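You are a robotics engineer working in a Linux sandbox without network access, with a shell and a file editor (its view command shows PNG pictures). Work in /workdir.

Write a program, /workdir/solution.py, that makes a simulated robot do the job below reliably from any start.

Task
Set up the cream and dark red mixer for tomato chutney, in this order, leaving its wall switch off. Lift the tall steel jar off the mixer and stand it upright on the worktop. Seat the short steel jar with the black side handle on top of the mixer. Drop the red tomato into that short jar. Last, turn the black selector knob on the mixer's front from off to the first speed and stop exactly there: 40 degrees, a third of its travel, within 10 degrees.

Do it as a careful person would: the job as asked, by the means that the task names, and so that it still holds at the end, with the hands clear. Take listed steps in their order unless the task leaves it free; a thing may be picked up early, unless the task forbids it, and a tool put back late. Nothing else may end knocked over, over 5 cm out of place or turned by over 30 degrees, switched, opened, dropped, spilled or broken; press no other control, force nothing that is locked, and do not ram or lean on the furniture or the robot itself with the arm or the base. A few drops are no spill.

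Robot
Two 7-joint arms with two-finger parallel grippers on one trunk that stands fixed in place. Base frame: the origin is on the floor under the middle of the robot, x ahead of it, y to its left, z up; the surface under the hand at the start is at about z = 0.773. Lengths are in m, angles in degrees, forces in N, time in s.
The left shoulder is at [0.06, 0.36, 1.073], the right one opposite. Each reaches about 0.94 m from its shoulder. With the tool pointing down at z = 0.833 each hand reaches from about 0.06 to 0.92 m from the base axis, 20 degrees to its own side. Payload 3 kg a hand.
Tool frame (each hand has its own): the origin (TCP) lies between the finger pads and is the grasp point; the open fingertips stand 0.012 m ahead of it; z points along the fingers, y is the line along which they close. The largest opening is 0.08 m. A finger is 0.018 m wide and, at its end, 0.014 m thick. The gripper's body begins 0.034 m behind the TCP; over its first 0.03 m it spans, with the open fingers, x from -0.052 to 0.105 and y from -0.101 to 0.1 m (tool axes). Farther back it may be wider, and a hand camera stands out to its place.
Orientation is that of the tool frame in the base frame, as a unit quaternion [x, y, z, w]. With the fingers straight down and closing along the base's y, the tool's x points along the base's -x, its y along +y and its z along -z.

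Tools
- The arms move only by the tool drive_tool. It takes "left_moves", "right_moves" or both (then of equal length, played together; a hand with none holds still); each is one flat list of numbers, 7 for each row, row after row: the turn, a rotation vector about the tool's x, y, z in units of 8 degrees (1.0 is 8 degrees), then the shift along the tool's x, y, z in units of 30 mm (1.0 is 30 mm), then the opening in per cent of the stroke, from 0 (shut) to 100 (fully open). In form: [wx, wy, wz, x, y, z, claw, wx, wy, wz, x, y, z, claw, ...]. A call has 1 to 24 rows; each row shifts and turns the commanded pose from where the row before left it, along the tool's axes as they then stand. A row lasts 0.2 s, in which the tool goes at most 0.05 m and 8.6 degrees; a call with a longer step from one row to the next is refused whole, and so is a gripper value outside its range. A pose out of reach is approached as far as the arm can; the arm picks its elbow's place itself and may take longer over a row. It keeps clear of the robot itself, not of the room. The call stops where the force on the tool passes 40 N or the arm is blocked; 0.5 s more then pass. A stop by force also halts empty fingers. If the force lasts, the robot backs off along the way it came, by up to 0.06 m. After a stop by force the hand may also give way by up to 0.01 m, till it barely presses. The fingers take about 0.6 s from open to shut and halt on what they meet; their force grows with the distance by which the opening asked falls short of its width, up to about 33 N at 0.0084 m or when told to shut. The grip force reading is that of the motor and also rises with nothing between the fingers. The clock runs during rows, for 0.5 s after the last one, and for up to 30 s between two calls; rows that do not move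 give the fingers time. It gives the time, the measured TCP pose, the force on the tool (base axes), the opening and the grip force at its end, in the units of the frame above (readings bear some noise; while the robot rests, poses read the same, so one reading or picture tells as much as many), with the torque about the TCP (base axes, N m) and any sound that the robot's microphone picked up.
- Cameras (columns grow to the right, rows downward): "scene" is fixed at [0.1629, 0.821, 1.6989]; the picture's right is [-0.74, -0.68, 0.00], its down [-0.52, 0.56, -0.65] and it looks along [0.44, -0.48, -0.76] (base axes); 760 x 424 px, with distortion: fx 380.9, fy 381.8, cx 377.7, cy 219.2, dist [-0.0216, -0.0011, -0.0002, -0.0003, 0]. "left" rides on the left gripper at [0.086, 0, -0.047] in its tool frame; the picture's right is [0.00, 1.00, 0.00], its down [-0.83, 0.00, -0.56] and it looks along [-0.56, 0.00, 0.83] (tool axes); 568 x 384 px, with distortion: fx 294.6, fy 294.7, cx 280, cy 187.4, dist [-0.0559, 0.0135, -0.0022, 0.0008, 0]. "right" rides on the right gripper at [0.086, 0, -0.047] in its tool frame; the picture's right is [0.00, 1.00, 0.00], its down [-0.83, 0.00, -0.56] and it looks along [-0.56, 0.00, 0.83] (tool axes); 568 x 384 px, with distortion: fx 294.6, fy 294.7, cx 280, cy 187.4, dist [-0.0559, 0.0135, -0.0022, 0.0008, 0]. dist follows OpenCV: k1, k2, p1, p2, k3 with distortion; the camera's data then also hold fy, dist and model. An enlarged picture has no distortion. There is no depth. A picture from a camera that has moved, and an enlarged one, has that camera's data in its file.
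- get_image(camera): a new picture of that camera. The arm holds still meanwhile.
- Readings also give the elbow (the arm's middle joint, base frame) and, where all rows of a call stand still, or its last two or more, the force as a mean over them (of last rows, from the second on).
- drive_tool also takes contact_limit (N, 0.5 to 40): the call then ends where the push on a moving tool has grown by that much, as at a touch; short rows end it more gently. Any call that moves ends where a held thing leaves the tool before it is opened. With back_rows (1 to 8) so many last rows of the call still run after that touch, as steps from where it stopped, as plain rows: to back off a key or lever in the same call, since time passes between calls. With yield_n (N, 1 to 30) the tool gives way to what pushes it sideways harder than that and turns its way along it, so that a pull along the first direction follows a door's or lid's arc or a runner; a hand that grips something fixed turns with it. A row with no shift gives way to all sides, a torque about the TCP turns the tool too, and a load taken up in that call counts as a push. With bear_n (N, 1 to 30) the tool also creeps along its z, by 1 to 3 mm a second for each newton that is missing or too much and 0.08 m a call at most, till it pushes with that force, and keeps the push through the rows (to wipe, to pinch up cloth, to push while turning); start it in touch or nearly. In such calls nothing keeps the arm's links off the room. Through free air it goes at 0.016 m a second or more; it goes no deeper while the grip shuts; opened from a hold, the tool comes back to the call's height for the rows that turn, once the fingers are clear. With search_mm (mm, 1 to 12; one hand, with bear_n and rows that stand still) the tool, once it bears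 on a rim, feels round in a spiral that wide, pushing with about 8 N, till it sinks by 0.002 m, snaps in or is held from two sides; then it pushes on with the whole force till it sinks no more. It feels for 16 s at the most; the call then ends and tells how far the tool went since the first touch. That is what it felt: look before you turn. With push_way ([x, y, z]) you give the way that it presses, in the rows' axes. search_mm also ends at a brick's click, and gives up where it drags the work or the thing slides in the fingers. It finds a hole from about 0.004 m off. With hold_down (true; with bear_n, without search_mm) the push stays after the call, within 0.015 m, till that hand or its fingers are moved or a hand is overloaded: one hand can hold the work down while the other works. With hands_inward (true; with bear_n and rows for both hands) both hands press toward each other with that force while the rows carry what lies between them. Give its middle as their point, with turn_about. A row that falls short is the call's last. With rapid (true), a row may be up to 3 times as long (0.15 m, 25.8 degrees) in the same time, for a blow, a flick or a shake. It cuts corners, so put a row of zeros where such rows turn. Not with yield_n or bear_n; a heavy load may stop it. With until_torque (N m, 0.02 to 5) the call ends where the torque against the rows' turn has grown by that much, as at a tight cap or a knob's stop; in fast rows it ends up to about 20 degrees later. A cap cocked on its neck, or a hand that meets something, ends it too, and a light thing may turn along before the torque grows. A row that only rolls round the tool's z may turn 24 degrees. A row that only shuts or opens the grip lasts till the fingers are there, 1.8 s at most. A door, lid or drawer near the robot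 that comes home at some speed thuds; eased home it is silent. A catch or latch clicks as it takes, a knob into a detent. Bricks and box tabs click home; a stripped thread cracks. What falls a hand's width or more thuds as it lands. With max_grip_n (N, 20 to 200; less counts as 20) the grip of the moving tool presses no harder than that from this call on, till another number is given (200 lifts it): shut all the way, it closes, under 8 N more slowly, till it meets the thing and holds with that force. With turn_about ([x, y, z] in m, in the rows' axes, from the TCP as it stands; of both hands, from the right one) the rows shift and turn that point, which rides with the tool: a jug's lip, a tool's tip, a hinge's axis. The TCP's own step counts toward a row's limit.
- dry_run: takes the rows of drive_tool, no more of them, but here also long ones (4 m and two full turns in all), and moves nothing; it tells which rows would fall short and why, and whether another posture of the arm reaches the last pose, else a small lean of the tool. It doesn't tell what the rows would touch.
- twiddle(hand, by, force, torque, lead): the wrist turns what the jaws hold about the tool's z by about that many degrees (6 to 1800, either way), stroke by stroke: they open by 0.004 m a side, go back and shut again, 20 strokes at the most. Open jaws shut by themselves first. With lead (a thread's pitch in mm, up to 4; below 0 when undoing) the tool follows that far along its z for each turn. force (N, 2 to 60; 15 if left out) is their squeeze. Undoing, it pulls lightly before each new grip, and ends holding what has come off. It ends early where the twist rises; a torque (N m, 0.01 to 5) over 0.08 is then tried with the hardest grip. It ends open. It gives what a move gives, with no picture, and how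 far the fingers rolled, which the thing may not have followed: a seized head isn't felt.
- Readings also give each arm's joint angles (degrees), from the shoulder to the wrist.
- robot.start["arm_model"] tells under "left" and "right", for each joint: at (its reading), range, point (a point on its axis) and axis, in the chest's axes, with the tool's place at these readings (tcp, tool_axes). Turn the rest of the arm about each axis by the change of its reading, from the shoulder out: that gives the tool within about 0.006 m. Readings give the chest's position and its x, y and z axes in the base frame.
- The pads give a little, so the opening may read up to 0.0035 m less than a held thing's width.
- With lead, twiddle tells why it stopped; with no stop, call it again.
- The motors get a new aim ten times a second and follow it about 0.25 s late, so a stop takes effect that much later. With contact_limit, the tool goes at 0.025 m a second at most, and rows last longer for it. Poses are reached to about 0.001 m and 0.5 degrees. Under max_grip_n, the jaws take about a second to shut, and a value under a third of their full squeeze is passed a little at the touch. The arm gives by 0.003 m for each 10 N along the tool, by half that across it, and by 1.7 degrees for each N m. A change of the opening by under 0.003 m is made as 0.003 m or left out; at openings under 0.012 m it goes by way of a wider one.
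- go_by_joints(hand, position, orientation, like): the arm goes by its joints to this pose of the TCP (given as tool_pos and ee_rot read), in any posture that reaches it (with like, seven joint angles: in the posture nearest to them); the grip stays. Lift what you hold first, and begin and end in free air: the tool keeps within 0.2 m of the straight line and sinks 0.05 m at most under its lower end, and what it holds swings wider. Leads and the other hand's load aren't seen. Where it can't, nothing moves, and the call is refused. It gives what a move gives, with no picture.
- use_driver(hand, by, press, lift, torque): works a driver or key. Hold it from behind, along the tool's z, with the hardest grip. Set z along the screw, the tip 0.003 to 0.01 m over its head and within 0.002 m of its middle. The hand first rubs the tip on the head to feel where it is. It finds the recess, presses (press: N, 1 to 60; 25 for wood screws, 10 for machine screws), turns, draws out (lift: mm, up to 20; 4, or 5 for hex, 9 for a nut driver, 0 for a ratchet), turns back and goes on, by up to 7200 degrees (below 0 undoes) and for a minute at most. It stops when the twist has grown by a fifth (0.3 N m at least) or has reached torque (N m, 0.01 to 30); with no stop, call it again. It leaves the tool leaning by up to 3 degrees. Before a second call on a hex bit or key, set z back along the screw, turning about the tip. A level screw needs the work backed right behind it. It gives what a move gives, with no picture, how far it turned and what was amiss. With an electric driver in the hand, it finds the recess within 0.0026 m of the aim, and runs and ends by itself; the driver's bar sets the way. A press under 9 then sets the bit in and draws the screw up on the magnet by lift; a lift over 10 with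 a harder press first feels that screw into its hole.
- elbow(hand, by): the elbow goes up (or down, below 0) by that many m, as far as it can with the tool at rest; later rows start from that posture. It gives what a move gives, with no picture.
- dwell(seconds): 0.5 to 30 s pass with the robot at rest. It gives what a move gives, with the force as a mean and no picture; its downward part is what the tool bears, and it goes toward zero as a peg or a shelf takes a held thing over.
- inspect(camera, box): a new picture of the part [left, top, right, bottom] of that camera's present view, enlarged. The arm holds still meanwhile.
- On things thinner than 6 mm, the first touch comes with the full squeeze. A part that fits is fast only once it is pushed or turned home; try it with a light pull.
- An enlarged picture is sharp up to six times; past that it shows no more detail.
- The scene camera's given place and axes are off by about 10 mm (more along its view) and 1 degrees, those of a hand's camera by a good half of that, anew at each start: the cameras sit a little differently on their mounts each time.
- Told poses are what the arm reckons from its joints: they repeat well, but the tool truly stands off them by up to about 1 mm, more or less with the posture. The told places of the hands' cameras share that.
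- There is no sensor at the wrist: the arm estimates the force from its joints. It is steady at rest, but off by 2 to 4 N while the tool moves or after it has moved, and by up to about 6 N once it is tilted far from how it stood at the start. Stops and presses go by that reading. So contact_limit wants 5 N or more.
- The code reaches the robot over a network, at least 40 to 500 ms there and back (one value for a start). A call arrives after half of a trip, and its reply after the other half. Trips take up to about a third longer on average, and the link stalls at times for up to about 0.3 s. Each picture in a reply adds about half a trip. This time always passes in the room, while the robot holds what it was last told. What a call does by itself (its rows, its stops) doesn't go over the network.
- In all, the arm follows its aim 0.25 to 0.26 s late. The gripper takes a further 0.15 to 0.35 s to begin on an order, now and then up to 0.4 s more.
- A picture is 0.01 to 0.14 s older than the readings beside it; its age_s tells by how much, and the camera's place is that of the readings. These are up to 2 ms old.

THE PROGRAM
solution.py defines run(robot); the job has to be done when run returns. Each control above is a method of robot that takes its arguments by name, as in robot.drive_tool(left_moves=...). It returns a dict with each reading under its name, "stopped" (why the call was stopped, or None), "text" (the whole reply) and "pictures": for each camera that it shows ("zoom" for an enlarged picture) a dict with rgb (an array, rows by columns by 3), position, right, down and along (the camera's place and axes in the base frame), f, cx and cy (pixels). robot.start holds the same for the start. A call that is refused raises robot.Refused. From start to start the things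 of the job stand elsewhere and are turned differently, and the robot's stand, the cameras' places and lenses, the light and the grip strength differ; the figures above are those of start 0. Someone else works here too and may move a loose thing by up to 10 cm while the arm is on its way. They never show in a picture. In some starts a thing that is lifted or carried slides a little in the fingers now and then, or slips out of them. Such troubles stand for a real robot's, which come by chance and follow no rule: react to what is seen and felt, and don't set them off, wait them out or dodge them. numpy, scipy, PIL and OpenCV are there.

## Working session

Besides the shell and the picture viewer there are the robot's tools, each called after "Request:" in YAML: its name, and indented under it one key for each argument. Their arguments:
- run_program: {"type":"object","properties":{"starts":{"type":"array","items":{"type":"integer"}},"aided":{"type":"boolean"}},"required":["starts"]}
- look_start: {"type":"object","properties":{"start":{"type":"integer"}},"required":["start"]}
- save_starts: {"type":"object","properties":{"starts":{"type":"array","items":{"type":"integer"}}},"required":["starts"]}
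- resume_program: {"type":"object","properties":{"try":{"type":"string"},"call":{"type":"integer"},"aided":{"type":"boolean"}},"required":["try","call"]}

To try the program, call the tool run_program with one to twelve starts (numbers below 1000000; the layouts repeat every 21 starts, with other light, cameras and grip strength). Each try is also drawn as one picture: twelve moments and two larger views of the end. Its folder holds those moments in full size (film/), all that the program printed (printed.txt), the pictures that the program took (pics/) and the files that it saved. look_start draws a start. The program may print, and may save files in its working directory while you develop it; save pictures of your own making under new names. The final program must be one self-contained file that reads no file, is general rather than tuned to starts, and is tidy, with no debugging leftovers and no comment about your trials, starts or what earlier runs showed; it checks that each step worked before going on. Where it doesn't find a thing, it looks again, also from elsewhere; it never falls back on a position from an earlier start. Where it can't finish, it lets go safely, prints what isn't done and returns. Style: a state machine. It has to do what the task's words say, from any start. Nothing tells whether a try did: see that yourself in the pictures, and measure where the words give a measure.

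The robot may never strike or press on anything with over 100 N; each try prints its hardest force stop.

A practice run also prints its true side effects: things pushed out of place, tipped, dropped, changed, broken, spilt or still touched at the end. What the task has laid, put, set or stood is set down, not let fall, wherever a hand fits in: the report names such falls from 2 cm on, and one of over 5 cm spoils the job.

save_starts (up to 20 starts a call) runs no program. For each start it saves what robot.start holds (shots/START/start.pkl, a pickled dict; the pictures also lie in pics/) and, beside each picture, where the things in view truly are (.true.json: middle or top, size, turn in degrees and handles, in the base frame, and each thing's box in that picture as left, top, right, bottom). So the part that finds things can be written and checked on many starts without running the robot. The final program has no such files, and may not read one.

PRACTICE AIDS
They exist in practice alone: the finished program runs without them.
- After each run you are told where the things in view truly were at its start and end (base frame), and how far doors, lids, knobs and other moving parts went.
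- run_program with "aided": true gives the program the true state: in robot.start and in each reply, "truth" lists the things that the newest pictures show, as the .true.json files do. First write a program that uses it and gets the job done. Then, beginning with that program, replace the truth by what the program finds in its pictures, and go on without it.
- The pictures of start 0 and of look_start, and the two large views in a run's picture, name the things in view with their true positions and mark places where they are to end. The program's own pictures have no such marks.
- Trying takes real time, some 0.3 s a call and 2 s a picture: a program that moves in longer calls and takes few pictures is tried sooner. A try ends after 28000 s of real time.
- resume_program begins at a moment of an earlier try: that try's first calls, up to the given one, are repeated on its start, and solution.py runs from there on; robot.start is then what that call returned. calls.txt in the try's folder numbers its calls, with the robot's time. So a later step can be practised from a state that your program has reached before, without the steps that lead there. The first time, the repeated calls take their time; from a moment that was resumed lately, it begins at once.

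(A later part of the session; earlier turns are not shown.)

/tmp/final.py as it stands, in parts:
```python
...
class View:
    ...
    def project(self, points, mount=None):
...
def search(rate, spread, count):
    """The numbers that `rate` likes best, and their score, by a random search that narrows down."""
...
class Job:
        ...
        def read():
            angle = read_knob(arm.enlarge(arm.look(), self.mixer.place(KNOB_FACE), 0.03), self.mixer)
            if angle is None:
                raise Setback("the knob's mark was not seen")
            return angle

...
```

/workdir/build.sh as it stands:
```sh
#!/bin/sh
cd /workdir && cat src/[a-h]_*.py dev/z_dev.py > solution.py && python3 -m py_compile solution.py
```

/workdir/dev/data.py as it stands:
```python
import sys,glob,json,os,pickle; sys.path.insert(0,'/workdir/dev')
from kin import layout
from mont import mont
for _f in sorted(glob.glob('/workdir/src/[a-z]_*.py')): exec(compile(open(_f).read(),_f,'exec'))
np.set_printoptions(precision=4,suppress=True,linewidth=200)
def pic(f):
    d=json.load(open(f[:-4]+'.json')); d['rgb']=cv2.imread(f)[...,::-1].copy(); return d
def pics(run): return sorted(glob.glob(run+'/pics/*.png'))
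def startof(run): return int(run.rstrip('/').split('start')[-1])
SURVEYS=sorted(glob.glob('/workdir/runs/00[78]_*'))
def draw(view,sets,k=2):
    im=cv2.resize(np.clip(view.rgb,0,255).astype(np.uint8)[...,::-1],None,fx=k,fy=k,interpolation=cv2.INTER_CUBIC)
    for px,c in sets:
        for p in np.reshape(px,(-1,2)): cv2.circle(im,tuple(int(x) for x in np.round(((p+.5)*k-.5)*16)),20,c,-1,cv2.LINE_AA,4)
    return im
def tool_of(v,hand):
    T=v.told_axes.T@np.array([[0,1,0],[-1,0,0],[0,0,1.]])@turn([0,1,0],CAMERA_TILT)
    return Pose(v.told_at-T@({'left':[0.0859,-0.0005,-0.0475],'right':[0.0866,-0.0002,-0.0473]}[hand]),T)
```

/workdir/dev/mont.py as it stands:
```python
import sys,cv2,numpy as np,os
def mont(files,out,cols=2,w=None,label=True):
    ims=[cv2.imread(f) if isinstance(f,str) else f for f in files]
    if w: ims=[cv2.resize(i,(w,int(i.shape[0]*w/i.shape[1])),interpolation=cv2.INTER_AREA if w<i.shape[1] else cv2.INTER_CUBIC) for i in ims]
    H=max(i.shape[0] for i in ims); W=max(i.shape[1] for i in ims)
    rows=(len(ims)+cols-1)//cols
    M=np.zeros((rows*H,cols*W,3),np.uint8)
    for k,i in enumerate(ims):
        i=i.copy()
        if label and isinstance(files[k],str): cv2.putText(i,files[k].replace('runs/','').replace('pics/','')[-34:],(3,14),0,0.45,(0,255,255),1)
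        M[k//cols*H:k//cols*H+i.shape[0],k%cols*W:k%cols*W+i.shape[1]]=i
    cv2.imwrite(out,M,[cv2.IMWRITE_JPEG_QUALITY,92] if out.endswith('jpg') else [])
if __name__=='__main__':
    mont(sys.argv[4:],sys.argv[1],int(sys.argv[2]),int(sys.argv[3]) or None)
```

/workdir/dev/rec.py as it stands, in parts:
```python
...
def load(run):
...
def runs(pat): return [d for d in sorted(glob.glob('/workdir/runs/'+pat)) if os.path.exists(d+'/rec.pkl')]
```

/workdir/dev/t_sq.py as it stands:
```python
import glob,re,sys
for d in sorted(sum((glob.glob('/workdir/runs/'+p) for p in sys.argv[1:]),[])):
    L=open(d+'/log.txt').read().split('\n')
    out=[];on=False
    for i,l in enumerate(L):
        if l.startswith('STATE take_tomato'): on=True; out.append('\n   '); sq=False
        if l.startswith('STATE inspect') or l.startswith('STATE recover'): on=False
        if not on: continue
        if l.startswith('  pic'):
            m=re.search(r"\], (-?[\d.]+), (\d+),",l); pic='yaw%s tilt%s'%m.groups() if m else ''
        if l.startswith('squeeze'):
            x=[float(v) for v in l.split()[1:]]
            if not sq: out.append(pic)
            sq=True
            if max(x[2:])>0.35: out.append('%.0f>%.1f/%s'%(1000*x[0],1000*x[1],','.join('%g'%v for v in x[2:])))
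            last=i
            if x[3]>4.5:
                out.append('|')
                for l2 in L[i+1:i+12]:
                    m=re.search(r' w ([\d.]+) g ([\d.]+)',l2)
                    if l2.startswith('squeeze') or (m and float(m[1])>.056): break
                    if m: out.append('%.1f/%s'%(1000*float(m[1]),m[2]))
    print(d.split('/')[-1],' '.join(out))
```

```bash
cd /workdir && cat dev/rec.py | head -40; cat dev/z_dev.py | head -80; grep -n "red_balls" -A32 src/d_things.py | head -90
```

```text
import builtins
LOG=[]
builtins.trace=lambda *a:LOG.append(a)
from data import *
def load(run):
    run=run if run.startswith('/') else '/workdir/runs/'+run
    R=pickle.load(open(run+'/rec.pkl','rb')); P=pics(run)[3:]; assert len(P)==len(R),(len(P),len(R))
    out=[]
    for i,(r,f) in enumerate(zip(R,P)):
        r=SimpleNamespace(**r); r.i=i; r.file=f; r.run=os.path.basename(run); r.tool=Pose(*r.tool); r.T={t['name']:t for t in r.truth or []}
        r.mixer,_,r.tall,r.short,r.tomato=[None if t is None else Pose(*t) for t in r.things]
        r.plan=r.plan and SimpleNamespace(**{k:Pose(*v) for k,v in r.plan.items()})
        r.view=(lambda r=r:View(dict(r.cam,rgb=cv2.imread(r.file)[...,::-1].copy()),r.mount)); out.append(r)
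    return out
def runs(pat): return [d for d in sorted(glob.glob('/workdir/runs/'+pat)) if os.path.exists(d+'/rec.pkl')]


# ---- development recorder
import pickle as _pickle, time as _time
np.set_printoptions(precision=4, suppress=True, linewidth=200)
_log = open("log.txt", "w", buffering=1)
_rec = []
_state = [None]
def trace(*a):
    if a[0] == "STATE": _state[0] = a[1]
    print(*[round(float(x), 4) if isinstance(x, (float, np.floating)) else x for x in a], file=_log)
class _Spy:
    def __init__(s, robot): s._r = robot; s.job = None
    def __getattr__(s, name):
        f = getattr(s._r, name)
        if name in ("start", "Refused"): return f
        def call(**kw):
            try: r = f(**kw)
            except s._r.Refused as e:
                trace("  REFUSED", name, e); raise
            h = kw.get("hand") or kw.get("camera") or ("left" if "left_moves" in kw else "right")
            if name in ("get_image", "inspect"):
                a = s.job.arm
                p = {k: v for k, v in r["pictures"]["zoom" if name == "inspect" else h].items() if k != "rgb"}
                _rec.append(dict(state=_state[0], kind=name, hand=h, cam=p, mount=a.mount.copy(), truth=r.get("truth"),
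                                 tool=(np.array(a.pose.origin), np.array(a.pose.axes)), width=a.width,
                                 things=[None if t is None else (np.array(t.origin), np.array(t.axes)) for _, t in s.job.things()],
                                 plan=None if s.job.plan is None else {k: (np.array(v.origin), np.array(v.axes)) for k, v in vars(s.job.plan).items() if isinstance(v, Pose)}))
                trace("  pic", len(_rec) - 1, name, [(t["name"], t.get("centre"), t.get("yaw"), t.get("tilt"), t.get("now"), t.get("foot_top_z")) for t in r.get("truth") or [] if _state[0] not in ("survey", "calibrate") and t["name"] in _WHAT.get(_state[0].split("_")[1], ())])
            else:
                extra = [l for l in r["text"].split("\n") if not l.startswith(("left_", "right_", "time", "chest")) and "joints allow" not in l]
                trace("  " + name[:5], h[0], "t", r["time"], r[h + "_tool_pos"], "F", r[h + "_force"], "w", r[h + "_width"], "g", r[h + "_grip_force"], "q", [round(x) for x in r[h + "_joint angles"]], extra or "")
            return r
        return call
_WHAT = dict(tall=["tall mixer jar"], short=["small mixer jar"], tomato=["ripe tomato"], knob=["mixer speed knob"], mixer=["tall mixer jar", "small mixer jar", "ripe tomato"])
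_glide = Arm.glide
def _g(self, goal, pace, **o):
    out = _glide(self, goal, pace, **o)
    e = 1000 * (self.pose.origin - self.aim.origin); w = np.degrees(rotation_vector(self.aim.axes.T @ self.pose.axes))
    if norm(e) > 1.5 or norm(w) > 0.8: trace("    off", e.round(1), w.round(1))
    return out
Arm.glide = _g
def run(robot):
    spy = _Spy(robot); spy.job = Job(spy)
    try: spy.job.run()
    finally: _pickle.dump(_rec, open("rec.pkl", "wb"))
MOST_ATTEMPTS = 6
150:def red_balls(view, worktop):
151-    """For each round red patch of a tomato's size: its middle, and points on its outline."""
152-    mask = ndimage.binary_opening(ndimage.binary_fill_holes(tomato_red(view)), iterations=2)
153-    for contour in cv2.findContours(mask.astype(np.uint8), cv2.RETR_EXTERNAL, cv2.CHAIN_APPROX_NONE)[0]:
154-        rays = view.rays(cv2.convexHull(contour).astype(float))
155-        axis = unit(np.linalg.lstsq(rays, np.ones(len(rays)), rcond=None)[0])
156-        distance = (worktop + TOMATO_MIDDLE - view.at[2]) / min(axis[2], -1e-3)
157-        radii = distance * norm(np.cross(rays, axis)) / TOMATO_RADIUS
158-        if len(radii) >= 8 and abs(radii.mean() - 1.0) < 0.2 and radii.std() < 0.12:
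159-            yield view.at + distance * axis, view.at + distance * rays
160-
161-
162-def find_tomato(views, worktop):
163-    """The middle of the red ball on which most views agree; None if no two do."""
164:    found = np.reshape([middle for view in views for middle, _ in red_balls(view, worktop)], (-1, 3))
165-    together = norm(found[:, None] - found) < 0.008
166-    if not len(found) or together.sum(1).max() < 2:
167-        return None
168-    return found[together[together.sum(1).argmax()]].mean(0)
169-
170-
171-def tomato_in_jar(view, foot):
172-    x, y = span(0.036, 0.002)[:, None], span(0.036, 0.002)
173-    red = view.lay_out((view.red > 0.25 * view.rgb[..., 0] + 6.0).astype(np.float32), foot + vectors(x, y, 0.06))
174-    trace("red share", np.nan_to_num(red)[np.hypot(x, y) < 0.036].mean())
175-    return np.nan_to_num(red)[np.hypot(x, y) < 0.036].mean() > 0.08
176-
177-
178-def read_knob(view, mixer):
179-    """Degrees by which the white mark on the knob's face is turned clockwise from upright; None if unseen."""
180-    face = vectors(0.0, span(0.02, 0.0002)[:, None], span(0.02, 0.0002))
181-    pale, hub = np.nan_to_num(view.lay_out(view.rgb.min(2), mixer.place(KNOB_FACE + face))), norm(face) < 0.009
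182-    labels, _ = ndimage.label(pale > 0.45 * pale[hub].max() + 0.55 * np.median(pale[hub]) + 5.0)
183-    if not labels[hub].any():
184-        return None
185-    mark = face[labels == 1 + np.bincount(labels[hub])[1:].argmax()]
186-    _, sizes, ways = np.linalg.svd((mark - mark.mean(0)) / np.sqrt(len(mark)), full_matrices=False)
187-    trace("mark", len(mark), sizes, mark.mean(0))
188-    if len(mark) < 60 or not 0.0025 < sizes[0] < 0.005 or sizes[1] > 0.0014:
189-        return None
190-    way = ways[0] * np.sign(ways[0] @ mark.mean(0))
191-    return np.degrees(np.arctan2(-way[1], way[2]))
```

```bash
cd /workdir && ls runs/051_start83/pics | tail -32 | grep png | tr '\n' ' '; python dev/mont.py /tmp/m.png 2 568 runs/051_start83/pics/083_right.png runs/051_start83/pics/086_right.png; sed -n 75,100p runs/051_start83/calls.txt | cut -c1-120
```

```text
165_right.png 167_right.png 175_right.png 177_right.png 193_right.png 195_right.png 197_right.png 199_right.png 201_right.png 203_right.png 205_right.png 208_right.png 215_right.png 216_zoom.png 223_right.png 224_zoom.png 75 144.2 s drive_tool
76 144.3 s get_image
77 146.6 s drive_tool
78 146.7 s get_image
79 149.5 s drive_tool
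80 152.6 s drive_tool
81 153.3 s drive_tool
82 154.7 s drive_tool
83 155.5 s drive_tool
84 155.6 s get_image
85 158.1 s drive_tool
86 160.1 s drive_tool
87 161.5 s drive_tool
88 163.3 s drive_tool
89 165.4 s go_by_joints
90 165.5 s get_image
91 168.1 s go_by_joints
92 168.2 s get_image
93 171.0 s go_by_joints
94 171.1 s get_image
95 173.2 s go_by_joints
96 173.3 s get_image
97 174.6 s go_by_joints
98 174.7 s get_image
99 176.2 s go_by_joints
100 176.3 s get_image
```

```bash
cd /workdir/dev && cat > /tmp/t1.py <<'E'
from rec import *
import sys
ims=[]
for run in ('051_start83','051_start88'):
    for r in load(run):
        if r.state=='take_tomato':
            t=r.T.get('ripe tomato'); print(run,r.i,os.path.basename(r.file),t and {k:v for k,v in t.items() if k not in('name',)})
            v=r.view(); p=v.project(np.array(t['centre'])).astype(int)
            im=cv2.imread(r.file); h=110
            im=cv2.copyMakeBorder(im,h,h,h,h,0)[p[1]:p[1]+2*h,p[0]:p[0]+2*h]
            ims.append(cv2.resize(im,(330,330)))
ims=ims[1::2]
cv2.imwrite('/tmp/m.png',np.vstack([np.hstack(ims[:3]),np.hstack(ims[3:6])]))
E
PYTHONPATH=. python /tmp/t1.py
```

```text
Traceback (most recent call last):
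  File "/tmp/t1.py", line 1, in <module>
    from rec import *
  File "/workdir/dev/rec.py", line 4, in <module>
    from data import *
  File "/workdir/dev/data.py", line 2, in <module>
    from kin import layout
  File "/workdir/dev/kin.py", line 2, in <module>
    from lib0 import *
  File "/workdir/dev/lib0.py", line 1, in <module>
    import numpy as np, json, pickle, cv2
ModuleNotFoundError: No module named 'cv2'
```

View /tmp/m.png

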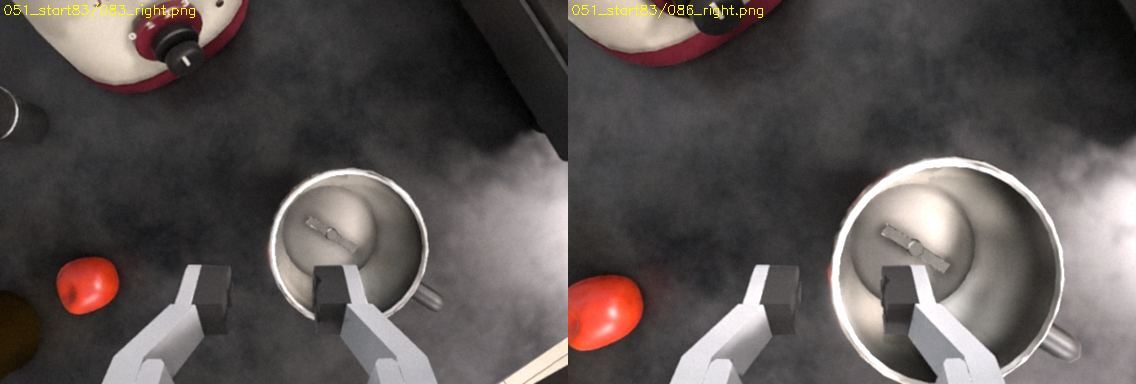

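```bash
cd /workdir/dev && PYTHONPATH=.:$PYTHONPATH python /tmp/t1.py | cut -c1-260
```

```text
051_start83 37 134_right.png {'centre': [0.59, 0.174, 0.801], 'size': [0.052, 0.052, 0.046], 'yaw': -38.0, 'tilt': 22, 'foot_top_z': [0.767, 0.836]}
051_start83 38 136_right.png {'centre': [0.59, 0.174, 0.801], 'size': [0.052, 0.052, 0.046], 'yaw': -38.0, 'tilt': 22, 'foot_top_z': [0.767, 0.836]}
051_start83 47 175_right.png {'centre': [0.602, 0.192, 0.805], 'size': [0.052, 0.052, 0.046], 'yaw': -124.0, 'tilt': 138, 'foot_top_z': [0.767, 0.843]}
051_start83 48 177_right.png {'centre': [0.602, 0.192, 0.805], 'size': [0.052, 0.052, 0.046], 'yaw': -124.0, 'tilt': 138, 'foot_top_z': [0.767, 0.843]}
051_start88 37 137_right.png {'centre': [0.464, -0.418, 0.791], 'size': [0.052, 0.052, 0.046], 'yaw': -169.0, 'tilt': 22, 'foot_top_z': [0.757, 0.826]}
051_start88 38 139_right.png {'centre': [0.464, -0.418, 0.791], 'size': [0.052, 0.052, 0.046], 'yaw': -169.0, 'tilt': 22, 'foot_top_z': [0.757, 0.826]}
051_start88 47 176_right.png {'centre': [0.626, -0.467, 0.797], 'size': [0.052, 0.052, 0.046], 'yaw': 139.0, 'tilt': 81, 'foot_top_z': [0.758, 0.835]}
051_start88 48 178_right.png {'centre': [0.626, -0.467, 0.797], 'size': [0.052, 0.052, 0.046], 'yaw': 139.0, 'tilt': 81, 'foot_top_z': [0.758, 0.835]}
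051_start88 57 211_right.png {'centre': [0.627, -0.467, 0.797], 'size': [0.052, 0.052, 0.046], 'yaw': 138.0, 'tilt': 81, 'foot_top_z': [0.758, 0.835]}
051_start88 58 213_right.png {'centre': [0.627, -0.467, 0.797], 'size': [0.052, 0.052, 0.046], 'yaw': 138.0, 'tilt': 81, 'foot_top_z': [0.758, 0.835]}
051_start88 67 246_right.png {'centre': [0.628, -0.466, 0.797], 'size': [0.052, 0.052, 0.046], 'yaw': 138.0, 'tilt': 81, 'foot_top_z': [0.758, 0.835]}
051_start88 68 248_right.png {'centre': [0.628, -0.466, 0.797], 'size': [0.052, 0.052, 0.046], 'yaw': 138.0, 'tilt': 81, 'foot_top_z': [0.758, 0.835]}
```

View /tmp/m.png

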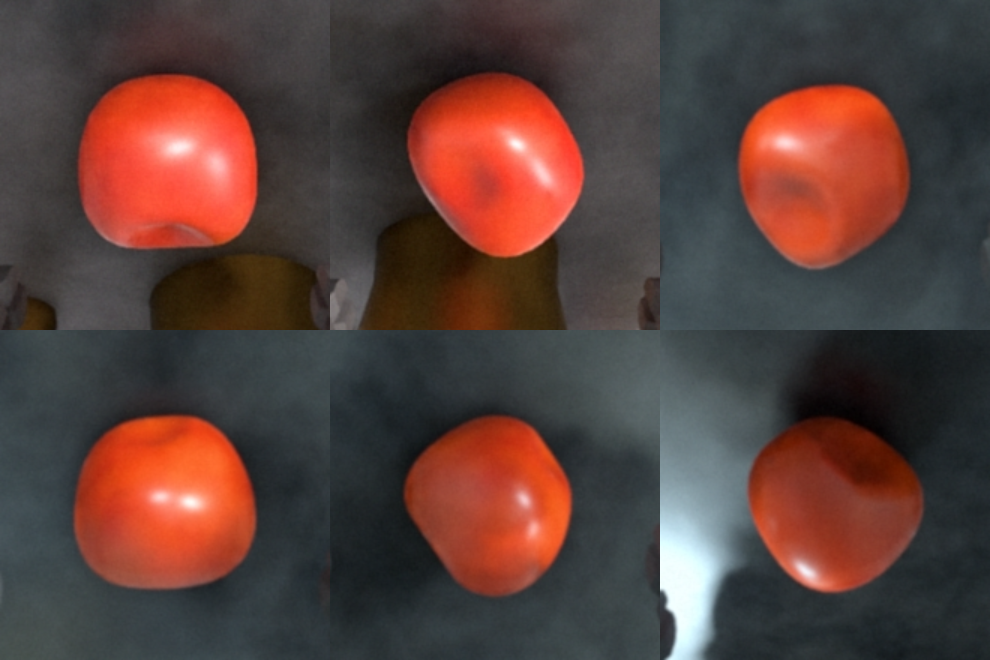

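```bash
cd /workdir && for d in runs/0[345]*; do [ -f $d/log.txt ] || continue; awk -v d=$(basename $d) '/^STATE/{s=$2} /thud|left the tool/{ if (s ~ /tomato/) print d, s, substr($0,1,75), (index($0,"thud")?"THUD":"")}' $d/log.txt; done; python dev/t_sq.py '04[5-9]*' | cut -c1-150
```

```text
031_start0 take_tomato   drive r t 261.6 [0.4474, 0.1062, 0.9666] F [-0.9, -1.3, -1.3] w 0.0474 g  THUD
031_start2 take_tomato   drive r t 218.4 [0.4785, -0.122, 0.8071] F [0.0, -1.8, 1.2] w 0.0498 g 4. 
031_start3 take_tomato   drive r t 301.9 [0.3735, -0.272, 0.8012] F [0.2, 1.7, 2.1] w 0.0441 g 19. 
031_start7 drop_tomato   drive r t 238.0 [0.8761, -0.3476, 1.0984] F [0.0, -0.9, 1.6] w 0.0491 g 4 
031_start7 take_tomato   drive r t 311.6 [0.4813, -0.1201, 0.7958] F [0.9, 1.1, 2.1] w 0.0506 g 2. 
031_start7 drop_tomato   drive r t 326.5 [0.8732, -0.3433, 1.1] F [0.6, -0.5, 0.0] w 0.0491 g 3.4  
031_start7 take_tomato   drive r t 402.2 [0.4806, -0.1144, 0.7956] F [0.2, 0.3, 4.2] w 0.0506 g 1. 
031_start8 take_tomato   drive r t 228.0 [0.2696, -0.258, 0.7927] F [0.4, -0.4, 1.3] w 0.0466 g 21 
031_start8 take_tomato   drive r t 298.4 [0.2544, -0.28, 0.8918] F [1.0, 1.0, 0.7] w 0.0468 g 0.1  
031_start8 take_tomato   drive r t 356.3 [0.3754, -0.3939, 0.7927] F [-1.9, 0.7, 0.2] w 0.0492 g 7 
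031_start9 take_tomato   drive l t 341.9 [0.4039, 0.3041, 0.8053] F [-1.3, 1.5, -2.7] w 0.0486 g 2 
031_start9 take_tomato   drive l t 404.6 [0.4047, 0.3028, 0.8058] F [-1.2, -0.8, -0.8] w 0.0473 g  
033_start10 take_tomato   drive r t 225.6 [0.4921, -0.0891, 0.7879] F [1.2, 0.9, 1.2] w 0.0499 g 4. 
033_start11 take_tomato   drive r t 488.2 [0.3855, -0.2733, 0.7871] F [0.1, -1.7, 0.9] w 0.0435 g 1 
033_start11 take_tomato   drive r t 587.8 [0.3864, -0.2736, 0.8134] F [-1.5, -1.5, -1.1] w 0.0449 g 
033_start13 take_tomato   drive r t 244.4 [0.4389, -0.3023, 0.804] F [-0.5, 1.1, 0.1] w 0.0505 g 1. 
033_start17 take_tomato   drive r t 263.0 [0.4976, -0.2076, 0.8046] F [0.4, 0.2, -1.0] w 0.0496 g 1 
033_start17 take_tomato   drive r t 269.5 [0.4975, -0.2076, 0.8046] F [0.0, 0.4, -0.4] w 0.0436 g 1 
033_start9 take_tomato   drive l t 231.9 [0.3966, 0.3049, 0.8042] F [-3.0, 0.1, -2.5] w 0.0528 g 0 
047_start45 take_tomato   drive r t 254.7 [0.3689, -0.2731, 0.8303] F [0.3, 1.3, 0.0] w 0.0468 g 0. 
047_start46 take_tomato   drive r t 262.7 [0.464, -0.4184, 0.7956] F [-2.1, -2.1, 2.0] w 0.0465 g 2 
047_start46 take_tomato   drive r t 272.6 [0.4638, -0.4184, 0.8252] F [-2.1, -2.8, -0.6] w 0.0446 g 
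047_start49 take_tomato   drive r t 254.1 [0.4792, -0.1196, 0.9136] F [0.1, 0.6, -1.3] w 0.0451 g 0 
047_start54 take_tomato   drive r t 285.6 [0.4735, -0.1378, 0.9314] F [-0.5, -0.1, -0.2] w 0.0454 g 
047_start55 take_tomato   drive r t 272.8 [0.438, -0.3023, 0.8034] F [1.3, 0.1, 2.9] w 0.0493 g 4.9 
048_start46 drop_tomato   drive r t 239.0 [0.6342, -0.3914, 1.0993] F [-1.2, -2.2, 0.0] w 0.0484 g  THUD
051_start83 take_tomato   drive r t 217.4 [0.5897, 0.1761, 0.8] F [-1.2, 0.3, 1.6] w 0.0435 g 0.0 q 
051_start83 drop_tomato   drive r t 226.3 [0.6554, 0.1266, 1.1048] F [-2.6, -0.6, 1.3] w 0.0354 g 0 THUD
051_start87 take_tomato   drive r t 239.8 [0.3687, -0.2716, 0.7996] F [-2.8, 0.7, 1.2] w 0.0494 g 4 
051_start88 drop_tomato   drive r t 270.0 [0.6821, -0.3849, 1.0983] F [-1.1, 1.6, 0.0] w 0.046 g 0. THUD
051_start88 take_tomato   drive r t 336.5 [0.6292, -0.4648, 0.7942] F [-2.1, -0.8, 0.6] w 0.0448 g  
051_start88 take_tomato   drive r t 408.2 [0.6283, -0.4634, 0.7954] F [1.3, -1.2, 2.4] w 0.0456 g 3 
045_start10 
045_start11 
    yaw144.0 tilt22 51>51.0/0.7,1,0.6 45>46.7/10.6,11.2,11.5 | 46.7/10.9 46.7/11.4 46.7/10.4 46.7/10.7 46.7/11.3
045_start14 
    yaw42.0 tilt22 51>51.0/0.2,0.4,0 48>48.0/0.5,0.9,1.2 43>44.7/10.2,10.8,10.5 | 44.7/10.6 44.7/9.5 44.7/10.0 44.7/9.9 44.5/9.8 55.4/0.0 55.4/0.0 55.
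045_start16 
    yaw117.0 tilt22 51>51.1/1.1,1,0.4 46>48.2/7.9,7.7,8 | 48.2/7.6 48.2/7.2 48.2/8.1 48.2/7.3
045_start18 
    
    
    
    
    
   
045_start19 
    yaw108.0 tilt22 51>51.3/0.3,1.1,0.5 45>47.8/10.1,10.4,10.5 | 47.8/9.6 47.8/10.2 47.8/10.2 47.8/9.8 47.8/9.8
046_start0 
    yaw-83.0 tilt22 51>51.2/0.7,0.9,0.6 45>48.0/9.2,9.8,9.2 | 48.0/9.2 48.0/8.9 48.0/9.4 48.0/9.0
046_start1 
    yaw14.0 tilt22 51>50.9/0.6,0.3,0.2 50>50.1/1.4,1.1,1.4 45>47.0/12,12.9,12.6 | 47.0/12.7 47.0/12.0 47.0/12.6 47.0/12.6
046_start10 
    yaw86.0 tilt22 54>53.6/0.5,0,0.5 48>49.2/9.6,9.1,9.1 | 49.2/9.3 49.2/8.7 49.2/8.9 49.2/9.1
046_start18 
    yaw-68.0 tilt22 52>51.6/0.9,0.2,1 47>48.9/6.9,6.6,7.3 | 48.9/7.0 48.9/7.2 48.9/7.0 48.9/6.7 48.9/6.6
046_start2 
    yaw-58.0 tilt22 54>53.6/0.1,0.1,0.6 52>51.7/0.1,0.2,0.4 51>51.0/1.1,1.2,0.8 46>47.6/8,11.1,11.4 | 46.9/11.1 47.3/9.4 47.3/9.2 47.3/8.9
046_start20 
    yaw-38.0 tilt22 55>55.2/0.5,0.8,0.7 49>51.5/12.1,11.7,11.7 | 51.5/12.2 51.5/12.0 51.5/11.7 51.5/12.4
047_start45 
    yaw106.0 tilt22 52>52.2/0.2,1.4,0.9 47>49.2/9,9.1,9.6 | 46.8/0.1 
    yaw141.0 tilt22 51>51.0/0.3,1.2,0.7 45>47.7/12.9,12.7,13.4 | 47.7/12.9 47.7/12.6 47.7/12.6 47.7/13.0 47.7/13.1
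047_start46 
    yaw-169.0 tilt22 55>54.9/0.3,0.5,0 54>52.7/4.1,4.3,4.3 51>46.5/21.9,0.7,0.6 45>47.1/13,16,15.8 | 44.6/0.2 
    yaw-173.0 tilt38 52>51.8/0.5,0.9,0.9 47>48.7/10.7,10.5,10.3 | 48.7/10.0 48.0/8.1 48.0/8.2 48.0/8.5
047_start47 
    yaw158.0 tilt22 51>51.1/0.4,0.3,0.3 50>50.4/1,1.4,1.3 45>47.5/11.3,10.6,10.6 | 47.5/11.3 47.5/10.8 47.5/10.9 47.5/11.3 47.5/10.7
047_start48 
    yaw113.0 tilt22 52>51.8/0.4,0.3,0.4 51>51.1/1.2,1.5,1 46>48.2/9.5,9.2,9.1 | 48.2/9.0 48.2/8.7 48.2/9.1 48.2/9.6 48.2/9.5
047_start49 
    yaw-144.0 tilt22 51>50.9/0.7,0.8,0.5 45>47.4/14.1,13.7,13.9 | 47.4/14.3 45.1/0.1 
    yaw-135.0 tilt22 51>51.2/0.2,0.4,0.4 50>49.3/4,4.3,4.7 47>48.3/7.7,8.1,8.3 | 48.3/7.9 48.3/7.8 48.3/8.3 48.3/7.8 48.3/8.1
047_start50 
    yaw-155.0 tilt22 52>51.9/0.7,1,0.9 47>48.8/7.7,7.5,7.4 | 48.8/7.2 48.8/7.1 48.8/7.5 48.8/7.6 48.8/7.6
047_start51 
    yaw40.0 tilt22 54>54.0/0.4,0.7,0.4 53>53.3/1.5,1.3,0.9 48>50.0/11.7,11.6,11.9 | 50.0/11.1 50.0/11.7 50.0/11.9 50.0/11.3 50.0/11.6
047_start53 
    yaw144.0 tilt22 51>51.0/0.5,0.2,0.6 45>47.1/9.6,9.9,9.2 | 47.1/9.8 47.1/9.6 47.1/9.7 47.1/9.2 47.1/9.7
047_start54 
    yaw94.0 tilt22 52>52.1/0.6,0.9,0.5 46>48.8/10,10.2,10.2 | 48.8/10.3 45.4/0.1 
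    yaw-119.0 tilt166 51>51.3/1.3,0.1,1 46>48.4/10.1,10.3,9.7 | 48.4/10.3 48.4/9.9 48.4/10.1 48.2/9.9
047_start55 
    yaw110.0 tilt22 52>52.0/0.1,0.5,0 51>51.0/0,0.5,0.2 50>49.3/4.9,4.7,4.4 | 49.3/5.1 49.3/4.2 49.3/4.5 49.3/4.6
047_start57 
    yaw-99.0 tilt22 53>53.4/0.3,17.2,0.5 | 47>49.3/10.4,10.5,11 | 49.3/10.6 49.3/10.7 49.3/10.6 49.3/10.6 49.3/10.2
047_start59 
    yaw49.0 tilt22 50>50.2/1.4,0.4,1 45>46.8/11,11.4,11.4 | 46.8/10.9 46.8/10.3 46.4/9.1 46.4/9.4
048_start46 
    yaw-169.0 tilt22 48>50.5/15.4,15.4,15.4 | 50.5/14.7 50.5/15.3 48.4/0.0 
    
    
    
    
   
048_start53 
    yaw144.0 tilt22 45>47.1/10.1,10.1,10.1 | 47.1/9.5 47.1/9.5 47.1/9.3 47.1/9.8 47.1/9.3
048_start60 
    yaw-68.0 tilt22 46>48.1/11.6,11.6,11.6 | 48.1/11.1 48.1/10.6 47.9/10.1 47.9/10.5 47.9/10.1
048_start61 
    yaw108.0 tilt22 45>48.4/13.3,13.3,13.3 | 48.4/12.5 48.4/12.6 48.4/13.2 48.4/12.7 48.4/12.7
048_start62 
    yaw-38.0 tilt22 48>49.8/18.9,18.9,18.9 | 49.8/19.3 50.1/18.9 50.1/19.6 49.8/19.1
048_start63 
    yaw-83.0 tilt22 44>48.3/14.2,14.2,14.2 | 48.2/15.0 48.0/13.0 48.0/13.4 48.0/13.4
048_start64 
    yaw14.0 tilt22 44>46.3/16.4,16.4,16.4 | 46.3/16.9 46.3/17.0 46.3/16.2 46.3/16.6
048_start65 
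    yaw-58.0 tilt22 45>47.7/14.4,14.4,14.4 | 47.7/14.6 47.7/14.8 47.7/14.6 47.7/14.9
048_start73 
    yaw86.0 tilt22 46>48.2/10.3,10.3,10.3 | 48.2/10.1 48.2/9.6 48.2/9.7 48.2/10.3 48.2/10.0
048_start75 
    yaw94.0 tilt22 45>47.1/9.3,9.3,9.3 | 47.1/9.3 47.1/9.7 47.1/9.8 47.1/9.4 47.1/9.2 47.1/9.5
048_start77 
    yaw42.0 tilt22 44>46.1/13.1,13.1,13.1 | 46.1/12.8 46.1/13.1 46.1/12.9 46.1/12.9 46.1/12.6 55.9/0.1 55.9/0.0 55.9/0.0
048_start79 
049_start46 
    
    
    yaw-41.0 tilt22 49>50.2/11.9,11.9,11.9 | 50.2/11.1 50.2/11.1 50.2/12.2 50.2/11.3
```

```bash
cd /workdir && grep -n "270.0 s\|275.3 s\|336.5 s" runs/051_start88/calls.txt; grep -n "219.4 s\|224.6 s\|230.9 s\|286.4 s" runs/051_start83/calls.txt; printf 'def run(robot):\n    robot.dwell(seconds=0.5)\n' > solution.py
```

```text
119:119 270.0 s drive_tool
122:122 275.3 s drive_tool
150:150 336.5 s drive_tool
117:117 219.4 s drive_tool
119:119 224.6 s drive_tool
123:123 230.9 s drive_tool
152:152 286.4 s drive_tool
```

Request:
resume_program:
  try: "051_start88"
  call: 122

```text
start 88: the program ran to its end; ended at 277 s after 1 calls; force stops 0; side effects: none; picture: runs/052_start88/film.png
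truly, at the start (base frame, m): tall mixer jar middle [0.91, -0.352, 1.018], turned 0.0 degrees; main worktop top [0.683, 0.447, 0.773], turned 0.0 degrees; small mixer jar middle [0.472, -0.108, 0.826], turned 104.0 degrees; mixer jar seat top [0.885, -0.353, 0.933], turned 0.0 degrees; ripe tomato middle [0.464, -0.418, 0.791], turned -169.0 degrees; mixer speed knob middle [0.774, -0.353, 0.841], turned to 0.0 degrees (shut 0.0, open 120.0); puri press lid middle [0.701, 0.12, 0.897], turned to 110.0 degrees (shut 0.0, open 110.0)
truly, at the end (base frame, m): tall mixer jar middle [0.648, -0.17, 0.858], turned 3.0 degrees; main worktop top [0.683, 0.447, 0.773], turned 0.0 degrees; small mixer jar middle [0.872, -0.333, 0.986], turned 126.0 degrees; mixer jar seat top [0.885, -0.353, 0.933], turned 0.0 degrees; ripe tomato middle [0.626, -0.467, 0.797], turned 139.0 degrees; mixer speed knob middle [0.774, -0.353, 0.841], turned to 0.0 degrees (shut 0.0, open 120.0); tall mixer jar lid middle [0.623, -0.171, 0.965], turned 3.0 degrees; pressure cooker lid middle [0.63, -0.7, 1.069], turned 150.0 degrees; mixer grinder middle [0.885, -0.353, 0.864], turned -90.0 degrees; pressure cooker middle [0.64, -0.706, 0.97], turned 150.0 degrees; mixer grinder plug middle [1.044, -0.492, 0.948], turned -90.0 degrees
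truly, parts that move: mixer speed knob turns from 0 (shut) to 120 (open) degrees: 0 at the start, 0 to 0 on the way, 0 at the end; puri press lid turns from 0 (shut) to 110 (open) degrees: 110 at the start, 110 to 110 on the way, 110 at the end; mixer wall switch turns from -11 (shut) to 11 (open) degrees: -11 at the start, -11 to -11 on the way, -11 at the end; coconut scraper crank turns from 0 (shut) to 360 (open) degrees: -0.4 at the start, -0.4 to -0.4 on the way, -0.4 at the end; top ladle drawer slides from 0 (shut) to 430 (open) mm: 51 at the start, 51 to 51 on the way, 51 at the end; large burner knob turns from 0 (shut) to 160 (open) degrees: 0 at the start, 0 to 0 on the way, 0 at the end; middle ladle drawer slides from 0 (shut) to 430 (open) mm: 75.9 at the start, 75.9 to 75.9 on the way, 75.9 at the end
```

Request:
resume_program:
  try: "051_start83"
  call: 119

```text
start 83: the program ran to its end; ended at 226 s after 1 calls; force stops 0; side effects: ripe tomato broken; ripe tomato is still touched; picture: runs/053_start83/film.png
truly, at the start (base frame, m): tall mixer jar middle [0.86, -0.006, 1.028], turned 5.0 degrees; main worktop top [0.568, 0.772, 0.783], turned 5.0 degrees; small mixer jar middle [0.506, -0.073, 0.836], turned -150.0 degrees; mixer jar seat top [0.836, -0.008, 0.943], turned 5.0 degrees; ripe tomato middle [0.59, 0.174, 0.801], turned -38.0 degrees; mixer speed knob middle [0.725, -0.018, 0.851], turned to 0.0 degrees (shut 0.0, open 120.0); tall mixer jar lid middle [0.836, -0.008, 1.135], turned 5.0 degrees; pressure cooker lid middle [0.61, -0.376, 1.079], turned 155.0 degrees; puri press lid middle [0.613, 0.447, 0.907], turned to 110.0 degrees (shut 0.0, open 110.0); pressure cooker middle [0.621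, -0.381, 0.98], turned 155.0 degrees; brass mortar middle [0.589, 0.302, 0.826], turned 5.0 degrees; brass pestle middle [0.701, 0.281, 0.871], turned 5.0 degrees
truly, at the end (base frame, m): tall mixer jar middle [0.366, 0.287, 0.868], turned 46.0 degrees; main worktop top [0.568, 0.772, 0.783], turned 5.0 degrees; small mixer jar middle [0.835, -0.032, 0.996], turned -91.0 degrees; mixer jar seat top [0.836, -0.008, 0.943], turned 5.0 degrees; ripe tomato middle [0.589, 0.175, 1.106], turned -39.0 degrees; mixer speed knob middle [0.725, -0.018, 0.851], turned to 0.0 degrees (shut 0.0, open 120.0); tall mixer jar lid middle [0.349, 0.269, 0.975], turned 46.0 degrees; brass pestle middle [0.701, 0.281, 0.871], turned 5.0 degrees; brass mortar middle [0.589, 0.302, 0.826], turned 5.0 degrees; puri press lid middle [0.613, 0.447, 0.907], turned to 110.0 degrees (shut 0.0, open 110.0); peppercorn cup middle [0.772, 0.167, 0.821], turned 10.0 degrees; mixer grinder middle [0.836, -0.008, 0.874], turned -85.0 degrees; peeled chikoo middle [0.7, 0.418, 0.807], turned 2.0 degrees; coconut scraper crank middle [0.889, 0.376, 0.923], turned to -0.4 degrees (shut 0.0, open 360.0); small steel bowl middle [0.709, 0.423, 0.799], turned 93.0 degrees; kadhi ladle middle [0.921, 0.44, 1.258], turned -85.0 degrees
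truly, parts that move: mixer speed knob turns from 0 (shut) to 120 (open) degrees: 0 at the start, 0 to 0 on the way, 0 at the end; puri press lid turns from 0 (shut) to 110 (open) degrees: 110 at the start, 110 to 110 on the way, 110 at the end; mixer wall switch turns from -11 (shut) to 11 (open) degrees: -11 at the start, -11 to -11 on the way, -11 at the end; coconut scraper crank turns from 0 (shut) to 360 (open) degrees: -0.4 at the start, -0.4 to -0.4 on the way, -0.4 at the end; top ladle drawer slides from 0 (shut) to 430 (open) mm: 0 at the start, 0 to 0 on the way, 0 at the end
```

Request:
resume_program:
  try: "051_start83"
  call: 123

```text
start 83: the program ran to its end; ended at 234 s after 1 calls; force stops 0; side effects: ripe tomato broken; picture: runs/054_start83/film.png
truly, at the start (base frame, m): tall mixer jar middle [0.86, -0.006, 1.028], turned 5.0 degrees; main worktop top [0.568, 0.772, 0.783], turned 5.0 degrees; small mixer jar middle [0.506, -0.073, 0.836], turned -150.0 degrees; mixer jar seat top [0.836, -0.008, 0.943], turned 5.0 degrees; ripe tomato middle [0.59, 0.174, 0.801], turned -38.0 degrees; mixer speed knob middle [0.725, -0.018, 0.851], turned to 0.0 degrees (shut 0.0, open 120.0); tall mixer jar lid middle [0.836, -0.008, 1.135], turned 5.0 degrees; pressure cooker lid middle [0.61, -0.376, 1.079], turned 155.0 degrees; puri press lid middle [0.613, 0.447, 0.907], turned to 110.0 degrees (shut 0.0, open 110.0); pressure cooker middle [0.621, -0.381, 0.98], turned 155.0 degrees; brass mortar middle [0.589, 0.302, 0.826], turned 5.0 degrees; brass pestle middle [0.701, 0.281, 0.871], turned 5.0 degrees
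truly, at the end (base frame, m): tall mixer jar middle [0.366, 0.287, 0.868], turned 46.0 degrees; main worktop top [0.568, 0.772, 0.783], turned 5.0 degrees; small mixer jar middle [0.835, -0.03, 0.996], turned -92.0 degrees; ripe tomato middle [0.857, -0.013, 0.997], turned 152.0 degrees; mixer speed knob middle [0.725, -0.018, 0.851], turned to 0.0 degrees (shut 0.0, open 120.0); mixer grinder plug middle [1.005, -0.134, 0.958], turned -85.0 degrees; mixer grinder middle [0.836, -0.008, 0.874], turned -85.0 degrees; mixer wall switch middle [1.006, -0.215, 0.963], turned to -11.0 degrees (shut -11.0, open 11.0); mixer grinder cord middle [0.983, -0.092, 0.819]; peppercorn cup middle [0.772, 0.167, 0.821], turned 10.0 degrees; pressure cooker lid middle [0.61, -0.376, 1.079], turned 155.0 degrees
truly, parts that move: mixer speed knob turns from 0 (shut) to 120 (open) degrees: 0 at the start, 0 to 0 on the way, 0 at the end; puri press lid turns from 0 (shut) to 110 (open) degrees: 110 at the start, 110 to 110 on the way, 110 at the end; coconut scraper crank turns from 0 (shut) to 360 (open) degrees: -0.4 at the start, -0.4 to -0.4 on the way, -0.4 at the end; mixer wall switch turns from -11 (shut) to 11 (open) degrees: -11 at the start, -11 to -11 on the way, -11 at the end
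```

```bash
cd /workdir && ./build.sh; cd dev && cat t_sq.py; cat data.py | head -30; cat > /tmp/t2.py <<'E'
from rec import *
import re
out=[]
for d in runs('04[5-9]*')+runs('051*'):
    L=open(d+'/log.txt').read().split('\n')
    try: R=load(d)
    except Exception as e: print(d,'skip'); continue
    i=0
    while i<len(L):
        if L[i]=='STATE take_tomato':
            j=i+1
            while j<len(L) and not L[j].startswith('STATE'): j+=1
            seg=L[i:j]; ps=[int(l.split()[1]) for l in seg if l.startswith('  pic')]
            sq=[list(map(float,l.split()[1:])) for l in seg if l.startswith('squeeze')]
            dr=[l for l in seg if l.startswith('  drive')]
            k=[n for n,l in enumerate(seg) if l.startswith('squeeze')]
            if len(ps)>=2 and sq:
                pos=eval(re.search(r'\[.*?\]',[l for l in seg[:k[0]] if l.startswith('  drive')][-1]).group(0))
                out.append(dict(run=os.path.basename(d),ps=ps,sq=sq,pos=pos,pulse=any('left the tool' in l for l in seg[:k[-1]])))
            i=j
        else: i+=1
pickle.dump(out,open('/tmp/grips.pkl','wb')); print(len(out))
E
PYTHONPATH=.:$PYTHONPATH python /tmp/t2.py
```

```text
import glob,re,sys
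for d in sorted(sum((glob.glob('/workdir/runs/'+p) for p in sys.argv[1:]),[])):
    L=open(d+'/log.txt').read().split('\n')
    out=[];on=False
    for i,l in enumerate(L):
        if l.startswith('STATE take_tomato'): on=True; out.append('\n   '); sq=False
        if l.startswith('STATE inspect') or l.startswith('STATE recover'): on=False
        if not on: continue
        if l.startswith('  pic'):
            m=re.search(r"\], (-?[\d.]+), (\d+),",l); pic='yaw%s tilt%s'%m.groups() if m else ''
        if l.startswith('squeeze'):
            x=[float(v) for v in l.split()[1:]]
            if not sq: out.append(pic)
            sq=True
            if max(x[2:])>0.35: out.append('%.0f>%.1f/%s'%(1000*x[0],1000*x[1],','.join('%g'%v for v in x[2:])))
            last=i
            if x[3]>4.5:
                out.append('|')
                for l2 in L[i+1:i+12]:
                    m=re.search(r' w ([\d.]+) g ([\d.]+)',l2)
                    if l2.startswith('squeeze') or (m and float(m[1])>.056): break
                    if m: out.append('%.1f/%s'%(1000*float(m[1]),m[2]))
    print(d.split('/')[-1],' '.join(out))
import sys,glob,json,os,pickle; sys.path.insert(0,'/workdir/dev')
from kin import layout
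from mont import mont
for _f in sorted(glob.glob('/workdir/src/[a-z]_*.py')): exec(compile(open(_f).read(),_f,'exec'))
np.set_printoptions(precision=4,suppress=True,linewidth=200)
def pic(f):
    d=json.load(open(f[:-4]+'.json')); d['rgb']=cv2.imread(f)[...,::-1].copy(); return d
def pics(run): return sorted(glob.glob(run+'/pics/*.png'))
def startof(run): return int(run.rstrip('/').split('start')[-1])
SURVEYS=sorted(glob.glob('/workdir/runs/00[78]_*'))
def draw(view,sets,k=2):
    im=cv2.resize(np.clip(view.rgb,0,255).astype(np.uint8)[...,::-1],None,fx=k,fy=k,interpolation=cv2.INTER_CUBIC)
    for px,c in sets:
        for p in np.reshape(px,(-1,2)): cv2.circle(im,tuple(int(x) for x in np.round(((p+.5)*k-.5)*16)),20,c,-1,cv2.LINE_AA,4)
    return im
def tool_of(v,hand):
    T=v.told_axes.T@np.array([[0,1,0],[-1,0,0],[0,0,1.]])@turn([0,1,0],CAMERA_TILT)
    return Pose(v.told_at-T@({'left':[0.0859,-0.0005,-0.0475],'right':[0.0866,-0.0002,-0.0473]}[hand]),T)
/workdir/runs/049_start46 skip
52
```

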